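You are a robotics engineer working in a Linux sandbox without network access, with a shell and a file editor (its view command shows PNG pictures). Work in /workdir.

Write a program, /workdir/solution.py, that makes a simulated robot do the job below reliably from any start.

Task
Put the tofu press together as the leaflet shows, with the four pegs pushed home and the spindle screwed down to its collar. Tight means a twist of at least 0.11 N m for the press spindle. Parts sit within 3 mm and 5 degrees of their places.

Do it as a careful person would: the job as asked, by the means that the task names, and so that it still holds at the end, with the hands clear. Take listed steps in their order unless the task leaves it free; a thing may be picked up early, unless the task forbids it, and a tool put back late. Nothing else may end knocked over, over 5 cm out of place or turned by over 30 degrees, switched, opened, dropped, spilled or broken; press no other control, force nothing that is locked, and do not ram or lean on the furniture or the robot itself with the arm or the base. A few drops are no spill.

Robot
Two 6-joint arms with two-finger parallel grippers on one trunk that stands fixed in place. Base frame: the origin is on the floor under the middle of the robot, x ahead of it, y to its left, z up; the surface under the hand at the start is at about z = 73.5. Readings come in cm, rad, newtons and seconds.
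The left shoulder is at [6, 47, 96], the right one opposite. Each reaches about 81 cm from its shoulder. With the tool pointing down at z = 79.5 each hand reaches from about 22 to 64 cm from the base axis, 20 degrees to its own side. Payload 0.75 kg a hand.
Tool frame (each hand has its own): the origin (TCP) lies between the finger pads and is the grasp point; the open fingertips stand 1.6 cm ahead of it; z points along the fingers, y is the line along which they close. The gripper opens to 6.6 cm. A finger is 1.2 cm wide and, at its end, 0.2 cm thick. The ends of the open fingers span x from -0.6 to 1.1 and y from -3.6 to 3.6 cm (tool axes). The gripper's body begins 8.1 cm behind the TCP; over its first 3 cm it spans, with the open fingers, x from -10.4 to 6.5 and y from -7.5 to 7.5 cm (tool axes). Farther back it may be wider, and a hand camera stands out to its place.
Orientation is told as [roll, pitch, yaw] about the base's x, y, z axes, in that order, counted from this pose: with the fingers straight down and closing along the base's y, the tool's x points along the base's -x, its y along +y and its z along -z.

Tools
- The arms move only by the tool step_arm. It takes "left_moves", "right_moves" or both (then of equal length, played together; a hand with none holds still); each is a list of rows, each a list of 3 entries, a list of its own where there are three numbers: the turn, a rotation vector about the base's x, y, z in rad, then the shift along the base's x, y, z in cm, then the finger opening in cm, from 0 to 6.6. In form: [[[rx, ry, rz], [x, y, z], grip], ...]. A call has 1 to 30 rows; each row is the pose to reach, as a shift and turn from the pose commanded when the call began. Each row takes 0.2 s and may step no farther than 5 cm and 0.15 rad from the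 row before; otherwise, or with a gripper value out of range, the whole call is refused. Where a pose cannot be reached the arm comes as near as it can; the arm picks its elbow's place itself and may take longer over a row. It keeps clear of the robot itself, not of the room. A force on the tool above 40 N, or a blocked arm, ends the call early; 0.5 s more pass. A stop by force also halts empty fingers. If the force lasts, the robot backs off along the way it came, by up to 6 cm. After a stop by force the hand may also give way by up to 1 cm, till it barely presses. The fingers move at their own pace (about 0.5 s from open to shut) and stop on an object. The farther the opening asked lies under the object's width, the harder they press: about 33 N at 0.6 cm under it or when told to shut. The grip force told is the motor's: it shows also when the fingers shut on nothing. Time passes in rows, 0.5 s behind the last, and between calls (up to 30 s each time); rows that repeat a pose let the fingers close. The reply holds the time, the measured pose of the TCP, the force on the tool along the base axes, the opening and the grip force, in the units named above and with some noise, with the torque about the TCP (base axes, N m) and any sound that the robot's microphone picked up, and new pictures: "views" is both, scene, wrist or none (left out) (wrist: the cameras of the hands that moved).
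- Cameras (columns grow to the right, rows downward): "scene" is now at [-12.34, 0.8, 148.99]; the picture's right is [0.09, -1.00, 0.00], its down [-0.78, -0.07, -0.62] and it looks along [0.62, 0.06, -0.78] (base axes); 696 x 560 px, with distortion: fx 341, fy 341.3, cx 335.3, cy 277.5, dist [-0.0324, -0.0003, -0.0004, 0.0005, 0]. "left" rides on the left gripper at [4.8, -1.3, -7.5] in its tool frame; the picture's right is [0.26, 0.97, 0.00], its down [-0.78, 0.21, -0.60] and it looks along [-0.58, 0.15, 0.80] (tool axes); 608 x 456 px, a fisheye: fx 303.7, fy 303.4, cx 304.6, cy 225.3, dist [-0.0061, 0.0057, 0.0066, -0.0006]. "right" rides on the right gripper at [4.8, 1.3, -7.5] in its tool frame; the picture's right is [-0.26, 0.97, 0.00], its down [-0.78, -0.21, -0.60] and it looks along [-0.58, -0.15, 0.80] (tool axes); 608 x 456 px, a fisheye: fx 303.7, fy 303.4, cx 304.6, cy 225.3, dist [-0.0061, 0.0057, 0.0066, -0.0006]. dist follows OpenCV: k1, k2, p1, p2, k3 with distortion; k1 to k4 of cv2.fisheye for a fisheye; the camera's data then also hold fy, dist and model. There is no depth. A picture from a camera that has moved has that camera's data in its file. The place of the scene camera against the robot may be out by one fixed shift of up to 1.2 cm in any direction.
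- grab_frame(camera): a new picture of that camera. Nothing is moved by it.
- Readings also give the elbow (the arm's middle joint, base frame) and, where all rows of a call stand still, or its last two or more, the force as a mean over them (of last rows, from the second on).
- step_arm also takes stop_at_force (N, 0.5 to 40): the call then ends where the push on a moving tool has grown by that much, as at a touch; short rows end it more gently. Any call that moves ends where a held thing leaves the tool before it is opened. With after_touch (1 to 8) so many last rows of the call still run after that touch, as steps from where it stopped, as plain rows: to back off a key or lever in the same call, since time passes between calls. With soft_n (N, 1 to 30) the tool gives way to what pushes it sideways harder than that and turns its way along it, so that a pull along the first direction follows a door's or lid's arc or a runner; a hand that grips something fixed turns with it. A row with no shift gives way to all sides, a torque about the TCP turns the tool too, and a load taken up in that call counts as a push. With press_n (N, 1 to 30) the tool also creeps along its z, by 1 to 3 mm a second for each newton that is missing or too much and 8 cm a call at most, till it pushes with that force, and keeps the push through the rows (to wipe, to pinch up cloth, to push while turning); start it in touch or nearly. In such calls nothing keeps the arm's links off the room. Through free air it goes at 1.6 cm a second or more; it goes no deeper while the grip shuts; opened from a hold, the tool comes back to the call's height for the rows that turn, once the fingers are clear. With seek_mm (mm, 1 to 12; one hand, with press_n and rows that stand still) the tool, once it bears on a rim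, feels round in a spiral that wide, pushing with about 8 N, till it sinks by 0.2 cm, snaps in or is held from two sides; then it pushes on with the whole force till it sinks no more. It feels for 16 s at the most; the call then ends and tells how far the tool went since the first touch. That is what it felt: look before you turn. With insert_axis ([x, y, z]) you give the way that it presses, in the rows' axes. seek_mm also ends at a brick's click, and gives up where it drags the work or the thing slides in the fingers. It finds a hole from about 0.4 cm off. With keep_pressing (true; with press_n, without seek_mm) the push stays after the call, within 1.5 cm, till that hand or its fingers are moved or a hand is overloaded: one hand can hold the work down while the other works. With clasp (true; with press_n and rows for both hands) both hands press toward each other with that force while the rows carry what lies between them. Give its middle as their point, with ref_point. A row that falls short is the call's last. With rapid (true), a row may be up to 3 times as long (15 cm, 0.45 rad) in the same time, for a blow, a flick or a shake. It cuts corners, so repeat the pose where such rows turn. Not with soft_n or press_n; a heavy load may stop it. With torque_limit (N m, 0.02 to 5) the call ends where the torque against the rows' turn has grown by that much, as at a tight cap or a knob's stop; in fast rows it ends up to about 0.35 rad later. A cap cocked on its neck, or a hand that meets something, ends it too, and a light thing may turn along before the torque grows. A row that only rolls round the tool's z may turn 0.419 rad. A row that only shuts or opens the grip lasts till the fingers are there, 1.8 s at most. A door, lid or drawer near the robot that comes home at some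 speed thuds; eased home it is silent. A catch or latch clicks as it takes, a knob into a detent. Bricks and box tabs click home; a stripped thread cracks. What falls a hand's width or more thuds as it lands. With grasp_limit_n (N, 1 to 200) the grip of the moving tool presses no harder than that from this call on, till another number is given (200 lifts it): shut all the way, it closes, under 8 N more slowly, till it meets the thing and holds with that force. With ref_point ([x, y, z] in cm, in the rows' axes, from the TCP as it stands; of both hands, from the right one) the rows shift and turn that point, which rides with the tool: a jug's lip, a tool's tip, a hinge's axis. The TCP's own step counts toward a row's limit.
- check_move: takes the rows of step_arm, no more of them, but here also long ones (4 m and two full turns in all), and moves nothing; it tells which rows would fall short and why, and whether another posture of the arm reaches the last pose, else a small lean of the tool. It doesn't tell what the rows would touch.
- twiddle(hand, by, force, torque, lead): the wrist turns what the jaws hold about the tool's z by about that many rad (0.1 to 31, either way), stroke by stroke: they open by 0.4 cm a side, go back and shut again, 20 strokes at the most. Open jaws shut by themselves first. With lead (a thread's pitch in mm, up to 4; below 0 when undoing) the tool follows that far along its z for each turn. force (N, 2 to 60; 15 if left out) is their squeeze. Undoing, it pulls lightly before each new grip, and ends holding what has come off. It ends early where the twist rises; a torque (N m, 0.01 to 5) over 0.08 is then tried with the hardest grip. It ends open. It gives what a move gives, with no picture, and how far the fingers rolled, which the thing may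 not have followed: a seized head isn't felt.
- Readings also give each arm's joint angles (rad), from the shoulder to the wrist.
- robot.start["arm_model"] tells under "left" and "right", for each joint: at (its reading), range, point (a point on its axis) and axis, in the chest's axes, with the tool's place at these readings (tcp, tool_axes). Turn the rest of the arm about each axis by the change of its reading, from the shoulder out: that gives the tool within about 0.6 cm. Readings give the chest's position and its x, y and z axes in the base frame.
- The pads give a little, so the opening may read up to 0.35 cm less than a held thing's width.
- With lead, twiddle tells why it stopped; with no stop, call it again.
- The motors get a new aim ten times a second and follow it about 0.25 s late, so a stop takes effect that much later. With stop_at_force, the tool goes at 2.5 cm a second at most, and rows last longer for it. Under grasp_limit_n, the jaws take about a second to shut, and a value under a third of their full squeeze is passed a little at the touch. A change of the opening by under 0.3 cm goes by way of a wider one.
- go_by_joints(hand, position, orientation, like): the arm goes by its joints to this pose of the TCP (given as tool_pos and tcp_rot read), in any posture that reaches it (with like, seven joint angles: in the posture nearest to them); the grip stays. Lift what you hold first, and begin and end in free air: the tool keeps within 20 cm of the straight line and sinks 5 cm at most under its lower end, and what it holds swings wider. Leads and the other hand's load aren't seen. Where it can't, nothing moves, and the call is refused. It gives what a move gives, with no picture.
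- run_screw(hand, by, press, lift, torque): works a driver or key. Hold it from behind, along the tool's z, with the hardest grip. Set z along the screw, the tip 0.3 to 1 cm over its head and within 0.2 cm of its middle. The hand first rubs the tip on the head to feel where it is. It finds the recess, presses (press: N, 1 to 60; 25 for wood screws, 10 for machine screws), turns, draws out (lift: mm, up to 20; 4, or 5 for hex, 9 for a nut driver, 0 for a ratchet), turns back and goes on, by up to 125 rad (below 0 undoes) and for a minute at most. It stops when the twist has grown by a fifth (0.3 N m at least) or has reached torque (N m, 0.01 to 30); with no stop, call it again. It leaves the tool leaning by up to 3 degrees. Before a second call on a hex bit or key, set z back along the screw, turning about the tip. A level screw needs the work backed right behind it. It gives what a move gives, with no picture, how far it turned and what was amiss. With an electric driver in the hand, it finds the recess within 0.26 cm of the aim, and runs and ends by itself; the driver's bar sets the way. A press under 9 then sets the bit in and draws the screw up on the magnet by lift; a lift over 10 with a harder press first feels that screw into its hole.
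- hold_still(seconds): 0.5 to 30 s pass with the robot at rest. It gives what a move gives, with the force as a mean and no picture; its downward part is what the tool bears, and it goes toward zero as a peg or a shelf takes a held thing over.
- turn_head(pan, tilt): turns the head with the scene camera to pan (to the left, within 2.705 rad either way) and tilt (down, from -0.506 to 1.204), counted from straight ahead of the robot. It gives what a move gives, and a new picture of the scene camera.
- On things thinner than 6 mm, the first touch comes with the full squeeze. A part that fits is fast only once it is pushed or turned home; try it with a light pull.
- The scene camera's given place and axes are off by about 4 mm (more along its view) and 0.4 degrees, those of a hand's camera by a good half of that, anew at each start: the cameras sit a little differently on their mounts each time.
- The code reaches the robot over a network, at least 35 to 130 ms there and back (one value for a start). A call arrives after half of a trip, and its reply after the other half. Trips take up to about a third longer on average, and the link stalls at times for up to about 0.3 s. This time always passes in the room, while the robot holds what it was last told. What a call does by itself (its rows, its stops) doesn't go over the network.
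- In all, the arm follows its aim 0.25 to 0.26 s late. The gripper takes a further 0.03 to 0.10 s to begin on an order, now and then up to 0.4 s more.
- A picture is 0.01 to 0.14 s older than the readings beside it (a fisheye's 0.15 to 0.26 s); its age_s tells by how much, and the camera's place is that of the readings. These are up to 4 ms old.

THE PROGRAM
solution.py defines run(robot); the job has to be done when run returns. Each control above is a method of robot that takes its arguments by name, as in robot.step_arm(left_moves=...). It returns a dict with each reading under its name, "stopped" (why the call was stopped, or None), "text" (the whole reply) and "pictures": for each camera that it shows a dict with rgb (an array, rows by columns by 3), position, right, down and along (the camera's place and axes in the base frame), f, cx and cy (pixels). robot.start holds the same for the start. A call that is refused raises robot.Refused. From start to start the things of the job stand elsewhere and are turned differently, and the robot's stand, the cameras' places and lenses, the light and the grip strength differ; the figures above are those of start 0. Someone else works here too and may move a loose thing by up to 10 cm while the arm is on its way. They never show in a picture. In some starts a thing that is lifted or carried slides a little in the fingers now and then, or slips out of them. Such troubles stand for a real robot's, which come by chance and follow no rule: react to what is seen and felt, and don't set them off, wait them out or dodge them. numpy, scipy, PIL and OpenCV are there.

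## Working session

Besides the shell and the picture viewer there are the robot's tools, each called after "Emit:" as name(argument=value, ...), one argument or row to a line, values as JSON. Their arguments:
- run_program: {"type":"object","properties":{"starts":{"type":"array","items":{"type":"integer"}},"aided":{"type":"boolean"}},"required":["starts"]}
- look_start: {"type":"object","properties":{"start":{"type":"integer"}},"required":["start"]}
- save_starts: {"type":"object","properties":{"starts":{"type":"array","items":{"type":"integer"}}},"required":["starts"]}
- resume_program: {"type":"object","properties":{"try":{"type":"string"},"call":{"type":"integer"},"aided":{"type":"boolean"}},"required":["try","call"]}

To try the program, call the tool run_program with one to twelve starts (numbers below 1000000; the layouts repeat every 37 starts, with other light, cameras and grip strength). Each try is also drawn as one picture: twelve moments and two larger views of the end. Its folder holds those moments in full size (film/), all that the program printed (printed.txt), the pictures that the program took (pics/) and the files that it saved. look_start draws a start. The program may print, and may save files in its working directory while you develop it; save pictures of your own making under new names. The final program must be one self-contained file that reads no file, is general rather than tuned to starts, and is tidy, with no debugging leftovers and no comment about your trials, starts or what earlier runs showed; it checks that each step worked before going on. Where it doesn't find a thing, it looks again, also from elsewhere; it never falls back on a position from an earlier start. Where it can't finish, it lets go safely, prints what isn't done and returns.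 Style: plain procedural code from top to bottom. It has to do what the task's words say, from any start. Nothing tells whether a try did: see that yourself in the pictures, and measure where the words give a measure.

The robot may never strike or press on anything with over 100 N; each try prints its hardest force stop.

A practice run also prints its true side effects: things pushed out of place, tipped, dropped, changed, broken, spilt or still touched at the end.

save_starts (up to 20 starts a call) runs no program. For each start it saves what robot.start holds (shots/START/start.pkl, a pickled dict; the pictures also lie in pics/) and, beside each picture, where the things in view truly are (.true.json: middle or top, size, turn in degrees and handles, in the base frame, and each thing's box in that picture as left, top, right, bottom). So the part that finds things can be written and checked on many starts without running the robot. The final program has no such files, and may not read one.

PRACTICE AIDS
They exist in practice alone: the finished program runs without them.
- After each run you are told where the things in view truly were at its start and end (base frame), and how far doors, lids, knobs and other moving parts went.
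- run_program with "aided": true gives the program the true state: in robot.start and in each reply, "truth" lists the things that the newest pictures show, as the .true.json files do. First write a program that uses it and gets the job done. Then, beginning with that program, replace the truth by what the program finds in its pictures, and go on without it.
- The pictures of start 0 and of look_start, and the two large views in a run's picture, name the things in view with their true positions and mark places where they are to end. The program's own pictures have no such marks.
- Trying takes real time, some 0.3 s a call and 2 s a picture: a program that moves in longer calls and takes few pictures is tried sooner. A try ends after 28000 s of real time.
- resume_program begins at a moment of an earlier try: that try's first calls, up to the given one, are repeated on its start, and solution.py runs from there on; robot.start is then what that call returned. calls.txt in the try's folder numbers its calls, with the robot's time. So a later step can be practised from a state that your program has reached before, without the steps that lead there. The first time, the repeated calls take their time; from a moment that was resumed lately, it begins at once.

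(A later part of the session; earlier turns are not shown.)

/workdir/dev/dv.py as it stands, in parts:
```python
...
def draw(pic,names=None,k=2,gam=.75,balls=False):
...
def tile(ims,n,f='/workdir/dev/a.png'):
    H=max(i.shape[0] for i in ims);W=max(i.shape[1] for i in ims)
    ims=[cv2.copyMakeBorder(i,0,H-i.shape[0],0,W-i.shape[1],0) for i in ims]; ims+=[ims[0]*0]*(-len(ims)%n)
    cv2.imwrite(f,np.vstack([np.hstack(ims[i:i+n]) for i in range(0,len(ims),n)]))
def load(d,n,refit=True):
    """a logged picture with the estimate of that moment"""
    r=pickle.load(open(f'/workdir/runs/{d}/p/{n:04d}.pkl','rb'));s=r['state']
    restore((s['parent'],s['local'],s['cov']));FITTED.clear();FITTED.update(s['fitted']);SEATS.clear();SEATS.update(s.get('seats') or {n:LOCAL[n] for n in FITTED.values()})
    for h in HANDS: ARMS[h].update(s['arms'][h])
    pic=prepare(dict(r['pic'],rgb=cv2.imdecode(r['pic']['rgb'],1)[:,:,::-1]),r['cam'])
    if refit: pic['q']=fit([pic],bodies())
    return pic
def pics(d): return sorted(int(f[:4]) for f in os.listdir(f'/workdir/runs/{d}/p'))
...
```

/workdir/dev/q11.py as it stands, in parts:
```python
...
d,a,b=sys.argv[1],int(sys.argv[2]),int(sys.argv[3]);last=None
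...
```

```bash
cd /workdir/dev; python sm.py 013_start37 | cut -c1-420 | head -16; W=200 ./lg 013_start37 385 470 'PRINT|GRIP|SURVEY|TEXT|REGAIN|JOB' | cut -c1-250
```

```text
== 013_start37

25 t40 fit left upright: Gr69 Gl37=3.63 ..0.7 S2.89 P1.79 P0.11 P0.05 =0.03 
86 t136 fit right upright: Gr30=6.06 .....0.7 ....1.9 ....0.0 S3.03 P1.98 P0.37 P0.05 =0.04 
144 t195 fit lower left peg: Gr0 Gl41=7.29 ...0.2 S4.25 P3.29 P2.37 P1.37 P0.49 P0.02 =0.05 
212 t280 fit lower right peg: Gr0 Gl69=6.94 .....1.1 S4.16 P3.20 P2.29 P1.31 P0.60 P0.06 =0.05 
279 t363 fit left slat: Gr0 Gl30=3.07 ....1.0 ...0.4 S0.55 P0.02 =0.03 
344 t455 fit right slat: Gr0 Gl30=3.28 .....2.0 ....1.3 S0.58 P0.03 =0.04 
411 t546 fit far long side: Gl19 ! long side has slipped out of  Gl29=2.38 ....0.5 S0.14 P-0.07 =-0.05 
463 t609 fit near long side: Gl10=3.26 .....0.6 ..0.6 S0.18 P0.01 =0.03 
520 t691 fit left short side: Gl39=8.19 .....1.7 ....3.4 ....1.8 S5.37 P4.48 P3.11 P3.09 ~r3.09 P3.07 ~r3.06 P3.06 ~r3.05 P3.07 ~r3.03 .....2.2 ....0.8 S5.39 P4.34 P2.56 P0.88 P0.20 P0.23 ~r0.33 P0.44 ~r0.57 P0.75 ~r0.94 P1.41 ~r2.28 .....0.4 ....0.9 S5.36 P4.38 P2.92 P3.11 ~r3.12 .....1.8 ...0.3 S5.46 P4.45 P3.65 P3.74 ~r3.73 P3.84 ~r3.69 P3.86 ~r3.71 P3.89 ~r3.72  ! it does not go in=8.24  Gr77 Gl45=8.64 ...0.4 S5.
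 411 545.5 REGAIN slat 2 True
 411 545.5 JOB fit_part far long side
 420 559.0 GRIP left long side 1 w 0.99 1.1 at [0.49 0. 5.26] z [-0.34 0. -0.94] tilt 19 off [0.03 0. -0.06 -0. 0. 0.]
 421 560.4 PRINT far long side: the long side has slipped out of the left hand
 422 561.2 TEXT stopped in row 1 (left hand): the held thing left the tool; the commanded pose is now the measured one
 434 570.3 GRIP left long side 2 w 0.99 1.1 at [-0.94 0. 5.17] z [-0.5 0. -0.87] tilt 29 off [-0.01 0. -0.12 -0. 0. -0.]
 440 585.6 REGAIN long side 2 True
 463 609.2 REGAIN long side 2 True
 463 609.2 JOB fit_part near long side
```

View /workdir/runs/013_start37/film.png

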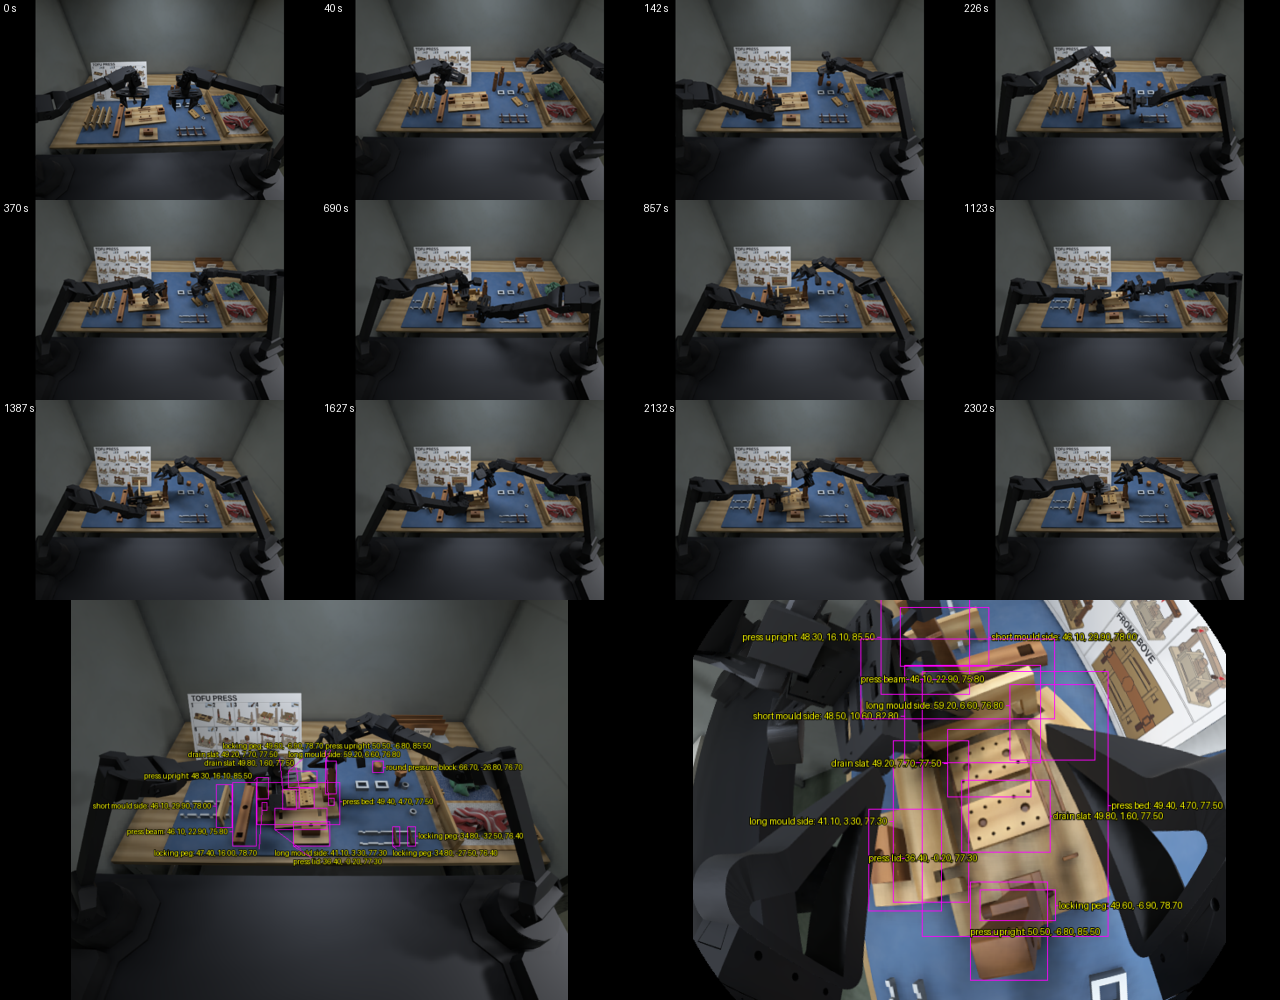

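```bash
cd /workdir/dev; W=230 ./lg 013_start37 440 620 'LOOK|push_home|GRIP|PRINT' | cut -c1-220 | head -70
```

```text
 440 585.6 LOOK lr 0.9s bed:372/0.76 long side 2:147/0.67 bed [-7.5 2.61 95.76] mis[-0.26 0.39 2.38][0.5 4.9 0.1]
 447 593.4 LOOK lr 0.2s bed:361/0.77 long side 2:163/0.69 bed [-7.5 2.61 95.76] mis[0.05 0.02 1.21][0.1 -0.3 0.1]
 454 602.7 LOOK lr 0.2s bed:351/0.77 long side 2:155/0.68 bed [-7.5 2.61 95.75] mis[0.04 0.03 0.14][-0.3 0. 0.4]
 455 603.9 push_home.glide l n1 e[0.07 -0.02 0.3] F[-21.2,15.9,4.6] mis[-0.04 -0.05 -0.1][0.1 0.1 0.1]
 458 604.8 LOOK lr 0.2s bed:344/0.77 long side 2:144/0.66 bed [-7.49 2.61 95.78] mis[0. -0.06 -0.07][0.2 -0.1 0.1]
 463 609.2 LOOK lr 0.9s bed:473/0.76 long side 2:143/0.68 bed [-7.49 2.6 95.74] mis[0. -0.03 -0.05][0. 0. 0.1]
 467 621.5 LOOK s 0.2s bed:55/0.80 long side 2:46/0.82 bed [-7.49 2.59 95.72] 
 470 627.2 LOOK l 0.1s mat:16/0.51 bed:87/0.74 bed [-7.48 2.58 95.74] 
 473 630.5 LOOK r 0.1s bed:48/0.83 long side 2:26/0.82 bed [-7.5 2.59 95.67] 
 476 636.9 LOOK r 0.1s bed:82/0.82 bed [-7.5 2.6 95.64] 
 479 641.5 LOOK l 0.1s bed:190/0.69 long side 2:56/0.54 bed [-7.51 2.6 95.68] 
 482 647.6 LOOK l 0.1s long side 1:64/0.71 bed [-7.51 2.59 95.67] 
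 486 651.1 LOOK l 0.1s long side 1:60/0.69 bed [-7.51 2.59 95.67] 
 488 653.7 GRIP left long side 1 w 0.99 1.1 at [0.19 0. 5.44] z [0.17 -0. -0.98] tilt 10 off [0.13 0. -0.04 -0. 0. 0.]
 494 668.8 LOOK lr 0.9s bed:318/0.69 long side 1:183/0.74 long side 2:60/0.84 bed [-7.51 2.6 95.68] mis[0.52 0.07 3.26][0.4 0.5 -0.6]
 502 678.6 LOOK lr 0.2s bed:216/0.63 long side 1:188/0.70 long side 2:76/0.77 bed [-7.5 2.6 95.69] mis[-0.06 -0. 1.07][-0.1 0.2 0.1]
 507 682.8 LOOK lr 0.2s bed:230/0.66 long side 1:200/0.71 long side 2:75/0.73 bed [-7.5 2.6 95.7] mis[0.05 -0.03 1.25][-0.2 0. -0.2]
 511 684.9 LOOK lr 0.2s bed:203/0.63 long side 1:185/0.69 long side 2:70/0.74 bed [-7.49 2.59 95.72] mis[-0.07 0.02 0.18][0.3 -0.2 -0.2]
 512 686.1 push_home.glide l n1 e[0.02 -0.06 0.42] F[-9.8,10.7,4.2] mis[0.09 0.02 0.02][0.1 -0.4 0.]
 515 686.9 LOOK lr 0.2s bed:212/0.63 long side 1:192/0.69 long side 2:67/0.77 bed [-7.5 2.59 95.7] mis[0.1 0.06 0.01][0.1 -0. 0.1]
 520 690.8 LOOK lr 0.9s bed:287/0.71 long side 1:231/0.69 long side 2:119/0.77 bed [-7.5 2.59 95.74] mis[0.1 0.03 0.03][-0.2 0.1 0.1]
 523 698.0 LOOK l 0.1s bed:50/0.58 short side 1:37/0.79 short side 2:56/0.80 bed [-7.5 2.59 95.77] 
 527 701.4 LOOK l 0.1s bed:20/0.41 short side 1:58/0.71 short side 2:50/0.82 bed [-7.5 2.58 95.78] 
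 529 703.8 GRIP left short side 1 w 0.99 1.1 at [0.62 -0. 5.07] z [-0.64 0. -0.77] tilt 39 off [0.05 -0. -0.06 0. 0. -0.]
 536 720.7 LOOK lr 1.0s bed:232/0.77 short side 1:175/0.78 short side 2:81/0.83 peg 3:11/0.38 bed [-7.51 2.58 95.75] mis[0.34 -0.34 8.19][-0.4 -0.2 0.3]
 544 729.8 LOOK lr 0.2s bed:207/0.75 short side 1:176/0.79 short side 2:71/0.84 bed [-7.51 2.58 95.75] mis[0.11 0.13 6.56][-0.1 -0. -0.2]
 551 736.7 LOOK lr 0.9s bed:189/0.75 short side 1:166/0.79 short side 2:68/0.85 bed [-7.51 2.58 95.75] mis[-0.32 -0.1 6.19][-0.1 1.2 -0.1]
 558 744.5 LOOK lr 0.2s bed:193/0.76 short side 1:170/0.80 short side 2:72/0.85 bed [-7.51 2.58 95.73] mis[0.13 -0.12 6.55][-0.1 -0.1 0.]
 562 746.6 LOOK lr 0.2s bed:192/0.77 short side 1:161/0.78 short side 2:64/0.85 bed [-7.51 2.57 95.73] mis[0.11 -0.1 5.37][0.5 -0. -0.5]
 563 748.0 push_home.glide l n2 e[0.04 0.19 0.09] F[-7.3,9.3,2.5] mis[-0.07 -0.16 4.46][0.3 0.2 0.3]
 566 748.9 LOOK lr 0.2s bed:191/0.76 short side 1:139/0.78 short side 2:65/0.85 bed [-7.5 2.58 95.74] mis[-0.08 -0.17 4.48][0.2 0.1 0.1]
 567 750.5 push_home.glide l n3 e[0.24 0.11 0.26] F[0.1,0.4,4.1] mis[-0.29 -0.06 3.15][0.3 0.4 0.1]
 570 751.3 LOOK lr 0.2s bed:187/0.75 short side 1:110/0.74 short side 2:42/0.83 block:11/0.50 bed [-7.51 2.57 95.72] mis[-0.27 -0.03 3.11][0.1 0.3 -0.2]
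 571 752.9 push_home.glide l n3 e[0.41 0.01 1.5] F[-5.1,0.7,17.4] mis[-0.55 0.08 3.03][0.4 1.5 -0.3]
 574 753.8 LOOK lr 0.2s bed:183/0.76 short side 1:114/0.75 short side 2:35/0.82 bed [-7.49 2.57 95.66] mis[-0.32 0.02 3.09][-0.1 -0. -0.3]
 575 758.6 push_home.rub l n19 e[0.4 0.12 0.47] F[6.7,-5.4,-2.1] mis[-0.46 -0.06 3.11][0.2 0.6 -0.1]
 578 759.4 LOOK lr 0.2s bed:178/0.75 short side 1:121/0.75 short side 2:30/0.79 bed [-7.51 2.57 95.71] mis[-0.54 -0.04 3.09][0.3 -0.1 -0.1]
 579 761.2 push_home.glide l n4 e[0.66 0.06 1.7] F[-3.6,2.5,16.1] mis[-0.82 0.06 3.02][0.5 1.7 -0.2]
 582 762.1 LOOK lr 0.2s bed:168/0.75 short side 1:112/0.75 short side 2:20/0.87 bed [-7.49 2.57 95.65] mis[-0.6 0.03 3.07][0.1 -0.1 -0.1]
 583 766.9 push_home.rub l n19 e[0.33 0.11 0.48] F[7.8,-8.7,-2.5] mis[-0.38 -0.07 3.1][0.1 0.4 -0.1]
 586 767.7 LOOK lr 0.2s bed:163/0.76 short side 1:118/0.75 short side 2:20/0.85 bed [-7.5 2.57 95.7] mis[-0.41 -0.05 3.06][0.4 0.2 -0.1]
 587 769.5 push_home.glide l n4 e[0.62 0. 1.92] F[-9.9,10.2,20.1] mis[-0.79 0.1 3.][0.4 1.9 -0.2]
 590 770.4 LOOK lr 0.2s bed:157/0.74 short side 1:116/0.77 short side 2:16/0.86 bed [-7.48 2.58 95.63] mis[-0.48 0.03 3.06][-0. 0.1 -0.1]
 591 775.2 push_home.rub l n19 e[0.26 0.1 0.46] F[6.1,-7.0,-2.9] mis[-0.33 -0.05 3.07][0.2 0.6 -0.]
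 594 776.0 LOOK lr 0.2s bed:149/0.74 short side 1:115/0.78 short side 2:17/0.87 bed [-7.52 2.59 95.73] mis[-0.42 -0.03 3.05][0.4 0.4 0.]
 595 777.8 push_home.glide l n4 e[0.7 0.02 2.11] F[-7.8,6.6,21.8] mis[-0.88 0.12 2.99][0.7 2. -0.1]
 598 778.6 LOOK lr 0.2s bed:140/0.75 long side 1:39/0.51 short side 1:114/0.72 short side 2:14/0.87 bed [-7.48 2.58 95.66] mis[-0.58 0.06 3.07][0.2 0.3 0.]
 599 783.5 push_home.rub l n19 e[0.33 0.11 0.46] F[7.6,-6.9,-4.0] mis[-0.39 -0.06 3.08][0.2 0.5 0.3]
 602 784.3 LOOK lr 0.7s bed:138/0.73 short side 1:113/0.77 short side 2:15/0.87 bed [-7.53 2.58 95.78] mis[-0.46 -0.35 3.03][0.5 0.7 -3.7]
 606 787.4 LOOK lr 0.2s bed:149/0.73 short side 1:160/0.80 short side 2:60/0.85 bed [-7.51 2.59 95.78] mis[-0.44 -0.06 7.5][1. 0.7 -1.3]
 610 793.7 LOOK lr 0.8s bed:120/0.81 short side 1:174/0.79 short side 2:37/0.84 bed [-7.5 2.59 95.78] mis[-0.51 0.11 7.75][1.5 0.3 -0.7]
 618 802.6 LOOK lr 0.2s bed:97/0.81 short side 1:164/0.79 short side 2:69/0.85 bed [-7.5 2.59 95.77] mis[-0.19 -0.12 6.46][0.3 0.2 0.2]
```

```bash
cd /workdir/dev; cat q11.py; cat > vw.py <<'E'
from dv import *
d=sys.argv[1]; ns=[int(a) for a in sys.argv[2:] if a[0]!='-']; P=pics(d)
ims=[]
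for n in ns:
    n=min(P,key=lambda p:(abs(p-n),p)); pic=load(d,n)
    k=2 if '-b' in sys.argv else 1
    im=draw(pic,k=k) if '-n' not in sys.argv else cv2.resize((255*(pic['rgb'][:,:,::-1]/255)**.75).astype(np.uint8),None,fx=k,fy=k,interpolation=cv2.INTER_CUBIC)
    cv2.putText(im,f"{n} {pic['camera']}",(5,20),0,.6,(255,255,255),2); ims.append(im)
tile(ims,2 if len(ims)<5 else 3)
E
ls ../runs/013_start37/p | tr '\n' ' ' | grep -oE '05[0-9][0-9]' | tr '\n' ' '
```

```text
from dv import *
d,a,b=sys.argv[1],int(sys.argv[2]),int(sys.argv[3]);last=None
for n in pics(d):
    if a<=n<=b:
        r=pickle.load(open(f'/workdir/runs/{d}/p/{n:04d}.pkl','rb'))
        o=[(t['name'][-4:],*t['centre'],t['yaw']) for t in (r['truth'] or []) if any(k in t['name'] for k in sys.argv[4:]) and not('peg' in t['name'] and t['centre'][2]==76.4)]
        if o and o!=last: print(n,o);last=o
0501 0502 0506 0507 0510 0511 0514 0515 0519 0520 0523 0527 0535 0536 0543 0544 0550 0551 0557 0558 0561 0562 0565 0566 0569 0570 0573 0574 0577 0578 0581 0582 0585 0586 0589 0590 0593 0594 0597 0598 
```

```bash
cd /workdir/dev; python vw.py 013_start37 565 566 569 570 573 574 ; python q11.py 013_start37 519 640 side | cut -c1-220
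```

```text
519 [('side', 44.0, 4.5, 79.7, -84.0), ('side', 46.0, 34.5, 78.0, 0.0), ('side', 54.1, 5.5, 79.7, 96.0), ('side', 46.0, 30.0, 78.0, 0.0)]
535 [('side', 44.0, 4.5, 79.7, -84.0), ('side', 48.0, 11.8, 87.8, -174.0), ('side', 54.1, 5.5, 79.7, 96.0), ('side', 46.0, 30.0, 78.0, 0.0)]
543 [('side', 44.0, 4.5, 79.7, -84.0), ('side', 48.3, 11.3, 86.2, -174.0), ('side', 54.1, 5.5, 79.7, 96.0), ('side', 46.0, 30.0, 78.0, 0.0)]
550 [('side', 44.0, 4.5, 79.7, -84.0), ('side', 48.7, 11.6, 85.8, -174.0), ('side', 54.1, 5.5, 79.7, 96.0), ('side', 46.0, 30.0, 78.0, 0.0)]
557 [('side', 44.0, 4.5, 79.7, -84.0), ('side', 48.3, 11.6, 86.2, -174.0), ('side', 54.1, 5.5, 79.7, 96.0), ('side', 46.0, 30.0, 78.0, 0.0)]
561 [('side', 44.0, 4.5, 79.7, -84.0), ('side', 48.3, 11.6, 85.0, -174.0), ('side', 54.1, 5.5, 79.7, 96.0), ('side', 46.0, 30.0, 78.0, 0.0)]
565 [('side', 44.0, 4.6, 79.7, -84.0), ('side', 48.5, 11.7, 84.1, -174.0), ('side', 54.1, 5.5, 79.7, 96.0), ('side', 46.0, 30.0, 78.0, 0.0)]
569 [('side', 44.0, 4.5, 79.7, -84.0), ('side', 48.7, 11.5, 82.8, -174.0), ('side', 54.1, 5.5, 79.7, 96.0), ('side', 46.0, 30.0, 78.0, 0.0)]
573 [('side', 44.1, 4.5, 79.7, -84.0), ('side', 48.8, 11.5, 82.7, -174.0), ('side', 54.2, 5.5, 79.7, 96.0), ('side', 46.0, 30.0, 78.0, 0.0)]
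577 [('side', 44.0, 4.5, 79.7, -84.0), ('side', 48.9, 11.6, 82.7, -174.0), ('side', 54.1, 5.5, 79.7, 96.0), ('side', 46.0, 30.0, 78.0, 0.0)]
578 [('side', 44.0, 4.5, 79.7, -84.0), ('side', 48.9, 11.6, 82.7, -174.0), ('side', 54.0, 5.5, 79.7, 96.0), ('side', 46.0, 30.0, 78.0, 0.0)]
581 [('side', 44.1, 4.5, 79.7, -84.0), ('side', 49.1, 11.5, 82.7, -174.0), ('side', 54.1, 5.5, 79.7, 96.0), ('side', 46.0, 30.0, 78.0, 0.0)]
585 [('side', 44.0, 4.5, 79.7, -84.0), ('side', 48.8, 11.6, 82.7, -174.0), ('side', 54.0, 5.5, 79.7, 96.0), ('side', 46.0, 30.0, 78.0, 0.0)]
589 [('side', 44.1, 4.5, 79.7, -84.0), ('side', 49.0, 11.5, 82.7, -174.0), ('side', 54.1, 5.5, 79.7, 95.0), ('side', 46.0, 30.0, 78.0, 0.0)]
593 [('side', 44.1, 4.5, 79.7, -84.0), ('side', 48.8, 11.6, 82.7, -174.0), ('side', 54.1, 5.5, 79.7, 96.0), ('side', 46.0, 30.0, 78.0, 0.0)]
597 [('side', 44.2, 4.5, 79.7, -84.0), ('side', 49.1, 11.5, 82.7, -174.0), ('side', 54.2, 5.5, 79.7, 96.0), ('side', 46.0, 30.0, 78.0, 0.0)]
601 [('side', 44.0, 4.5, 79.7, -84.0), ('side', 48.9, 11.6, 82.7, -174.0), ('side', 54.1, 5.5, 79.7, 96.0), ('side', 46.0, 30.0, 78.0, 0.0)]
605 [('side', 44.0, 4.5, 79.7, -84.0), ('side', 48.9, 11.6, 87.2, -174.0), ('side', 54.1, 5.6, 79.7, 96.0), ('side', 46.0, 30.0, 78.0, 0.0)]
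609 [('side', 44.0, 4.5, 79.7, -84.0), ('side', 49.0, 11.5, 87.4, -174.0), ('side', 54.1, 5.6, 79.7, 96.0), ('side', 46.0, 30.0, 78.0, 0.0)]
617 [('side', 44.0, 4.5, 79.7, -84.0), ('side', 48.7, 11.6, 86.1, -173.0), ('side', 54.1, 5.6, 79.7, 96.0), ('side', 46.0, 30.0, 78.0, 0.0)]
624 [('side', 44.0, 4.5, 79.7, -84.0), ('side', 48.5, 11.6, 86.0, -174.0), ('side', 54.1, 5.6, 79.7, 96.0), ('side', 46.0, 30.0, 78.0, 0.0)]
628 [('side', 44.1, 4.5, 79.7, -84.0), ('side', 48.6, 11.5, 85.0, -174.0), ('side', 54.1, 5.6, 79.7, 96.0), ('side', 46.0, 30.0, 78.0, 0.0)]
632 [('side', 44.2, 4.5, 79.7, -84.0), ('side', 48.7, 11.4, 84.0, -173.0), ('side', 54.1, 5.5, 79.7, 96.0), ('side', 46.0, 30.0, 78.0, 0.0)]
636 [('side', 44.0, 4.5, 79.7, -84.0), ('side', 48.5, 11.6, 82.2, -174.0), ('side', 54.1, 5.6, 79.7, 96.0), ('side', 46.0, 30.0, 78.0, 0.0)]
640 [('side', 44.1, 4.5, 79.7, -84.0), ('side', 48.5, 11.5, 80.5, -173.0), ('side', 54.1, 5.6, 79.7, 96.0), ('side', 46.0, 30.0, 78.0, 0.0)]
```

View /workdir/dev/a.png

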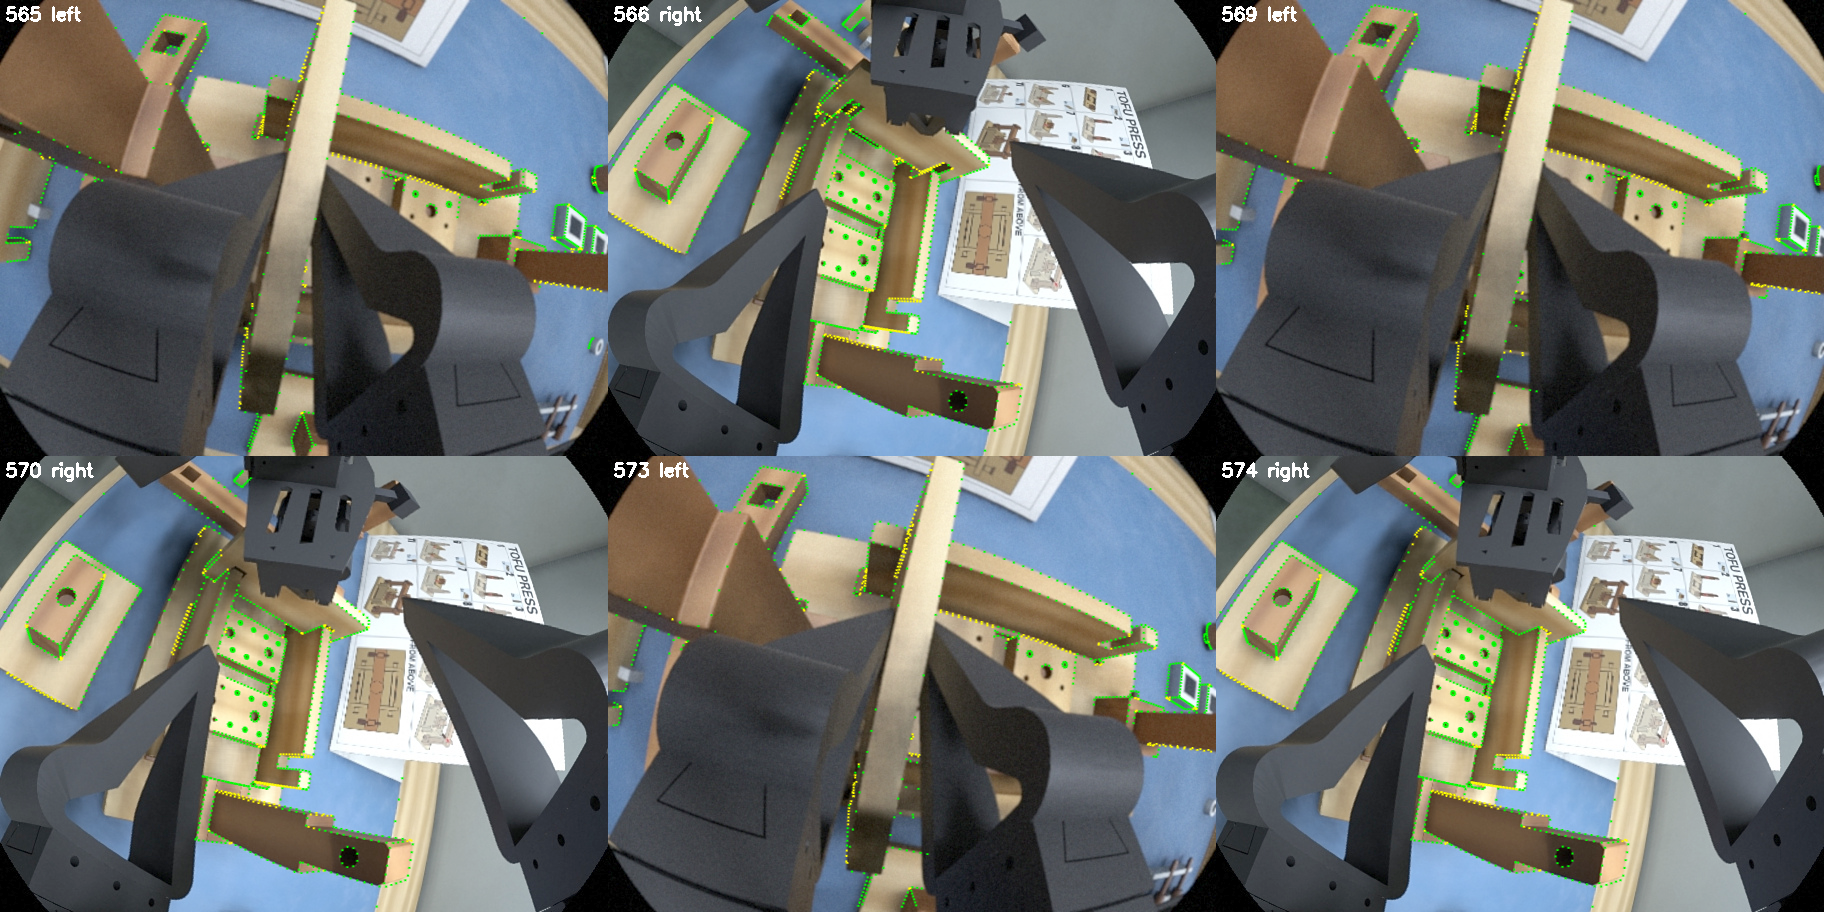

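```bash
cd /workdir/dev; W=230 ./lg 013_start37 536 562 | grep -v LOOK | cut -c1-150;  W=230 ./lg 013_start37 625 690 'LOOK|push_home|GRIP|PRINT|start_in' | sed -E 's/LOOK.*mis/LOOK mis/' | cut -c1-220 | head -40
```

```text
 536 720.7 REGAIN short side 1 True
 537 723.3 line_up.settle l n4 e[0.03 -0.25 0.01] F[1.6,-2.0,2.8] mis[0. 0.24 7.06][-0.2 -0. -0.4]
 538 724.7 line_up.settle l n4 e[0.03 -0.04 0.06] F[1.2,-1.5,3.7] mis[-0.04 0.05 6.61][0. 0.1 -0.1]
 539 726.1 line_up.settle l n4 e[0.11 0.08 -0.11] F[1.2,-1.3,3.8] mis[-0.11 -0.05 6.44][0.2 -0.1 0.2]
 540 727.5 line_up.settle l n4 e[0.07 -0.07 -0.01] F[0.1,-2.4,3.6] mis[-0.05 0.08 6.53][0. -0.1 -0.]
 541 729.0 line_up.settle l n4 e[-0.06 -0.15 0.04] F[0.9,-1.1,3.5] mis[0.08 0.14 6.59][-0.1 -0.1 -0.2]
 545 731.6 line_up.settle l n4 e[-0.21 0.02 0.03] F[0.4,-2.7,2.8] mis[0.2 -0.03 6.58][0.1 0.1 -0.1]
 546 733.0 line_up.settle l n4 e[0.03 0.14 -0.] F[1.2,-2.2,3.2] mis[-0.03 -0.15 6.55][-0.1 -0.2 0.2]
 547 734.4 line_up.settle l n4 e[-0.03 -0.08 0.] F[1.7,-2.1,3.6] mis[0.02 0.08 6.55][0.1 0.2 0.1]
 548 735.8 line_up.settle l n4 e[0.19 0.12 0.06] F[1.1,-1.9,3.1] mis[-0.21 -0.09 6.61][0.1 0.1 -0.1]
 551 736.7 REGAIN short side 1 True
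 552 739.5 line_up.settle l n4 e[-0.09 -0.14 0.04] F[0.5,-2.6,3.2] mis[0.11 0.11 6.59][-0.2 -0.1 0.]
 553 740.9 line_up.settle l n4 e[0.02 -0.11 -0.05] F[0.4,-1.5,4.7] mis[-0.01 0.1 6.5][-0.1 0.1 -0.1]
 554 742.3 line_up.settle l n4 e[0.1 -0.12 -0.09] F[0.5,-2.4,3.8] mis[-0.11 0.14 6.46][0.1 0.2 -0.1]
 555 743.7 line_up.settle l n4 e[-0.13 0.08 0.08] F[-0.1,-2.2,4.3] mis[0.12 -0.09 6.63][0. -0. -0.]
 559 745.8 place.start_in l n1 e[-0.13 0.06 0.06] F[0.0,-1.8,3.9] mis[0.13 -0.05 5.51][0.5 0.1 -0.5]
 625 809.6 LOOK mis[-0.02 -0.08 6.34][0.1 -0. -0.2]
 626 810.8 place.start_in l n1 e[0.06 0.05 -0.05] F[2.6,-1.8,4.0] mis[-0.07 -0.05 5.4][0.2 0.2 -0.2]
 629 811.6 LOOK mis[-0.04 -0.04 5.39][0.3 0.3 -0.2]
 630 813.1 push_home.glide l n2 e[0.1 -0. -0.02] F[-6.1,9.7,2.8] mis[-0.11 0.02 4.37][0.1 0.1 0.1]
 633 813.9 LOOK mis[-0.08 0.04 4.34][0.2 0.1 0.4]
 634 815.5 push_home.glide l n3 e[-0.04 0.04 -0.09] F[-1.9,1.9,3.1] mis[0.04 -0.05 2.65][-0. 0. 0.1]
 637 816.4 LOOK mis[0.09 -0.09 2.56][-0.2 -0.8 -0.1]
 638 818.1 push_home.glide l n3 e[-0.08 0.1 -0.06] F[1.7,-1.5,3.9] mis[0.08 -0.09 0.9][0.1 -0.1 0.2]
 641 818.9 LOOK mis[0.05 -0.02 0.88][0.1 0.2 -0.1]
 642 820.7 push_home.glide l n3 e[0.01 0.01 0.58] F[-10.9,12.5,12.0] mis[-0.03 -0.02 0.19][-0.2 0.3 -0.1]
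 645 821.5 LOOK mis[0.06 -0.02 0.2][-0.2 -0.1 -0.1]
 646 822.9 push_home.glide l n2 e[0.02 -0.02 0.62] F[-6.6,4.7,13.8] mis[-0.04 0.02 0.23][-0.1 0.3 -0.2]
 649 823.8 LOOK mis[0.08 -0. 0.23][-0.1 -0.7 -0.2]
 650 828.6 push_home.rub l n19 e[0.02 -0.06 0.58] F[2.9,-4.8,0.1] mis[-0.05 0.06 0.36][-0.1 0.5 -0.3]
 653 829.4 LOOK mis[0.11 0.02 0.33][0. -1.1 -0.2]
 654 830.9 push_home.glide l n2 e[0.04 -0.04 1.01] F[-8.7,7.9,15.4] mis[-0.11 0.02 0.41][-0.2 0.8 0.1]
 657 831.7 LOOK mis[0.02 -0.02 0.44][-0.3 -0.8 -0.]
 658 836.5 push_home.rub l n19 e[0.09 -0.02 0.62] F[4.9,-8.2,-2.6] mis[-0.12 0.02 0.61][-0.1 0.4 -0.2]
 661 837.3 LOOK mis[0. 0. 0.57][-0.1 -0.8 -0.1]
 662 838.9 push_home.glide l n3 e[0.2 -0.04 1.49] F[-6.7,5.4,18.3] mis[-0.33 0.04 0.71][-0.2 1.5 0.2]
 665 839.8 LOOK mis[0.02 -0. 0.75][-0.2 -1.1 -0.]
 666 844.9 push_home.rub l n19 e[0.16 0.06 0.6] F[4.8,-4.6,-1.2] mis[-0.2 -0.03 0.9][0.1 0.4 0.]
 669 845.7 LOOK mis[0.11 0. 0.94][0.3 -2.6 0.1]
 670 847.5 push_home.glide l n4 e[0.61 0.05 2.18] F[-9.8,9.9,22.6] mis[-0.8 0. 1.2][-0.1 2.2 0.3]
 673 848.4 LOOK mis[0.06 -0.04 1.41][0. -7.4 -0.5]
 674 857.3 push_home.rub l n19 e[0.57 0.22 1.3] F[6.5,-5.5,0.6] mis[-0.69 -0.12 2.25][0.5 1.2 0.6]
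 677 858.1 LOOK mis[-0.05 -0.02 2.28][0.4 -5.2 -0.3]
 681 861.5 LOOK mis[-0.53 -0.1 7.21][0.4 -5.8 1.4]
 685 868.8 LOOK mis[-0.57 -0.22 7.27][0.5 -5.6 1.1]
```

```bash
cd /workdir/dev; python vw.py 013_start37 644 645 648 649 660 661 
```

```text
(no output)
```

View /workdir/dev/a.png

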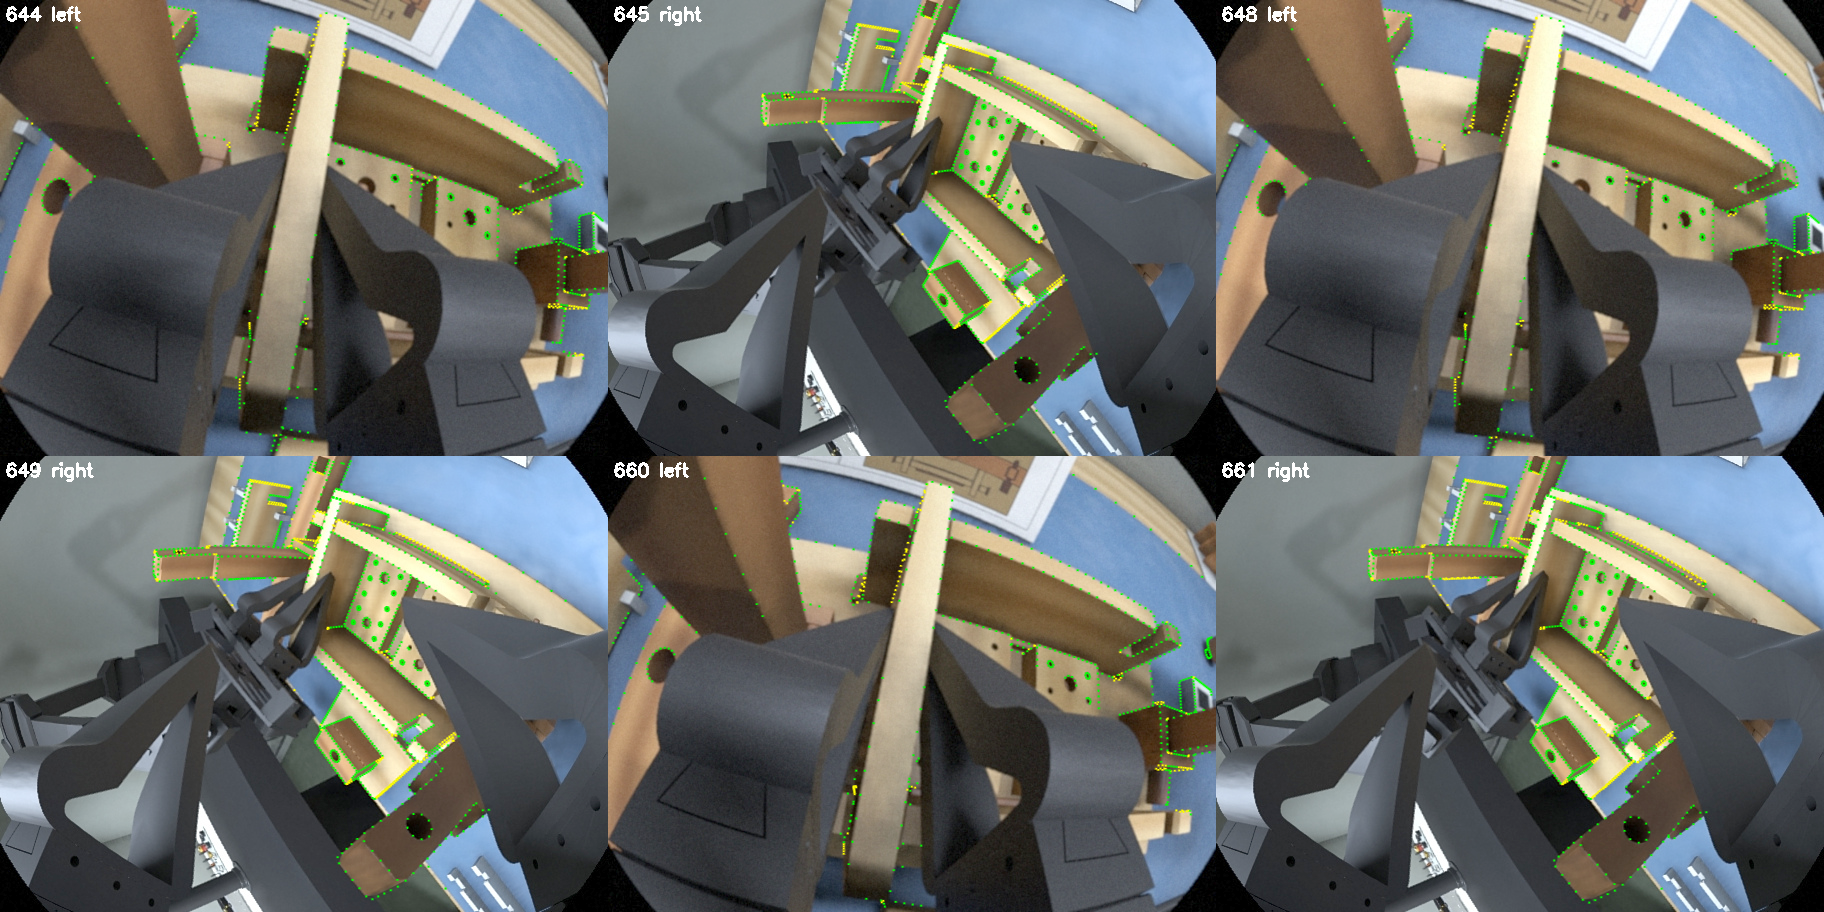

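```bash
cd /workdir/dev; python q11.py 013_start37 640 700 side bed| cut -c1-220; python vw.py 013_start37 668 669 676 677 -n
```

```text
640 [(' bed', 49.0, 5.1, 77.5, -84.0), ('side', 44.1, 4.5, 79.7, -84.0), ('side', 48.5, 11.5, 80.5, -173.0), ('side', 54.1, 5.6, 79.7, 96.0), ('side', 46.0, 30.0, 78.0, 0.0)]
644 [(' bed', 49.0, 5.0, 77.5, -84.0), ('side', 44.1, 4.5, 79.7, -85.0), ('side', 48.5, 11.5, 79.9, -174.0), ('side', 54.1, 5.6, 79.7, 95.0), ('side', 46.0, 30.0, 78.0, 0.0)]
648 [(' bed', 49.0, 5.0, 77.5, -84.0), ('side', 44.1, 4.5, 79.7, -85.0), ('side', 48.6, 11.5, 79.9, -174.0), ('side', 54.1, 5.6, 79.7, 95.0), ('side', 46.0, 30.0, 78.0, 0.0)]
652 [(' bed', 49.0, 5.0, 77.5, -84.0), ('side', 44.1, 4.5, 79.7, -84.0), ('side', 48.6, 11.5, 80.0, -174.0), ('side', 54.2, 5.5, 79.7, 95.0), ('side', 46.0, 30.0, 78.0, 0.0)]
656 [(' bed', 49.1, 5.0, 77.5, -84.0), ('side', 44.1, 4.5, 79.7, -84.0), ('side', 48.6, 11.5, 80.2, -174.0), ('side', 54.2, 5.5, 79.7, 95.0), ('side', 46.0, 30.0, 78.0, 0.0)]
660 [(' bed', 49.1, 5.0, 77.5, -84.0), ('side', 44.2, 4.4, 79.7, -84.0), ('side', 48.7, 11.4, 80.3, -174.0), ('side', 54.2, 5.4, 79.7, 95.0), ('side', 46.0, 30.0, 78.0, 0.0)]
664 [(' bed', 49.1, 5.0, 77.5, -84.0), ('side', 44.3, 4.4, 79.7, -85.0), ('side', 48.7, 11.4, 80.5, -174.0), ('side', 54.3, 5.4, 79.7, 95.0), ('side', 46.0, 30.0, 78.0, 0.0)]
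668 [(' bed', 49.1, 5.0, 77.5, -84.0), ('side', 44.3, 4.4, 79.7, -84.0), ('side', 48.8, 11.4, 80.6, -174.0), ('side', 54.3, 5.4, 79.7, 95.0), ('side', 46.0, 30.0, 78.0, 0.0)]
672 [(' bed', 49.1, 5.0, 77.5, -84.0), ('side', 44.5, 4.4, 79.7, -84.0), ('side', 49.1, 11.5, 81.1, -174.0), ('side', 54.6, 5.4, 79.7, 95.0), ('side', 46.0, 30.0, 78.0, 0.0)]
676 [(' bed', 49.2, 5.0, 77.5, -84.0), ('side', 44.6, 4.4, 79.8, -84.0), ('side', 49.2, 11.6, 82.0, -173.0), ('side', 54.8, 5.6, 80.4, 97.0), ('side', 46.0, 30.0, 78.0, 0.0)]
680 [(' bed', 49.2, 5.0, 77.5, -84.0), ('side', 44.1, 4.4, 79.7, -84.0), ('side', 49.5, 11.7, 86.8, -173.0), ('side', 54.6, 5.7, 80.4, 96.0), ('side', 46.0, 30.0, 78.0, 0.0)]
684 [(' bed', 49.2, 5.0, 77.5, -84.0), ('side', 44.1, 4.4, 79.7, -84.0), ('side', 49.5, 11.8, 86.9, -172.0), ('side', 54.6, 5.7, 80.4, 96.0), ('side', 46.0, 30.0, 78.0, 0.0)]
692 [(' bed', 49.2, 5.0, 77.5, -84.0), ('side', 44.1, 4.4, 79.7, -84.0), ('side', 48.7, 11.4, 85.9, -174.0), ('side', 51.8, 5.4, 78.8, 97.0), ('side', 46.0, 30.0, 78.0, 0.0)]
699 [(' bed', 49.2, 5.0, 77.5, -84.0), ('side', 44.1, 4.4, 79.7, -84.0), ('side', 48.7, 11.5, 86.3, -173.0), ('side', 51.8, 5.4, 78.8, 97.0), ('side', 46.0, 30.0, 78.0, 0.0)]
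```

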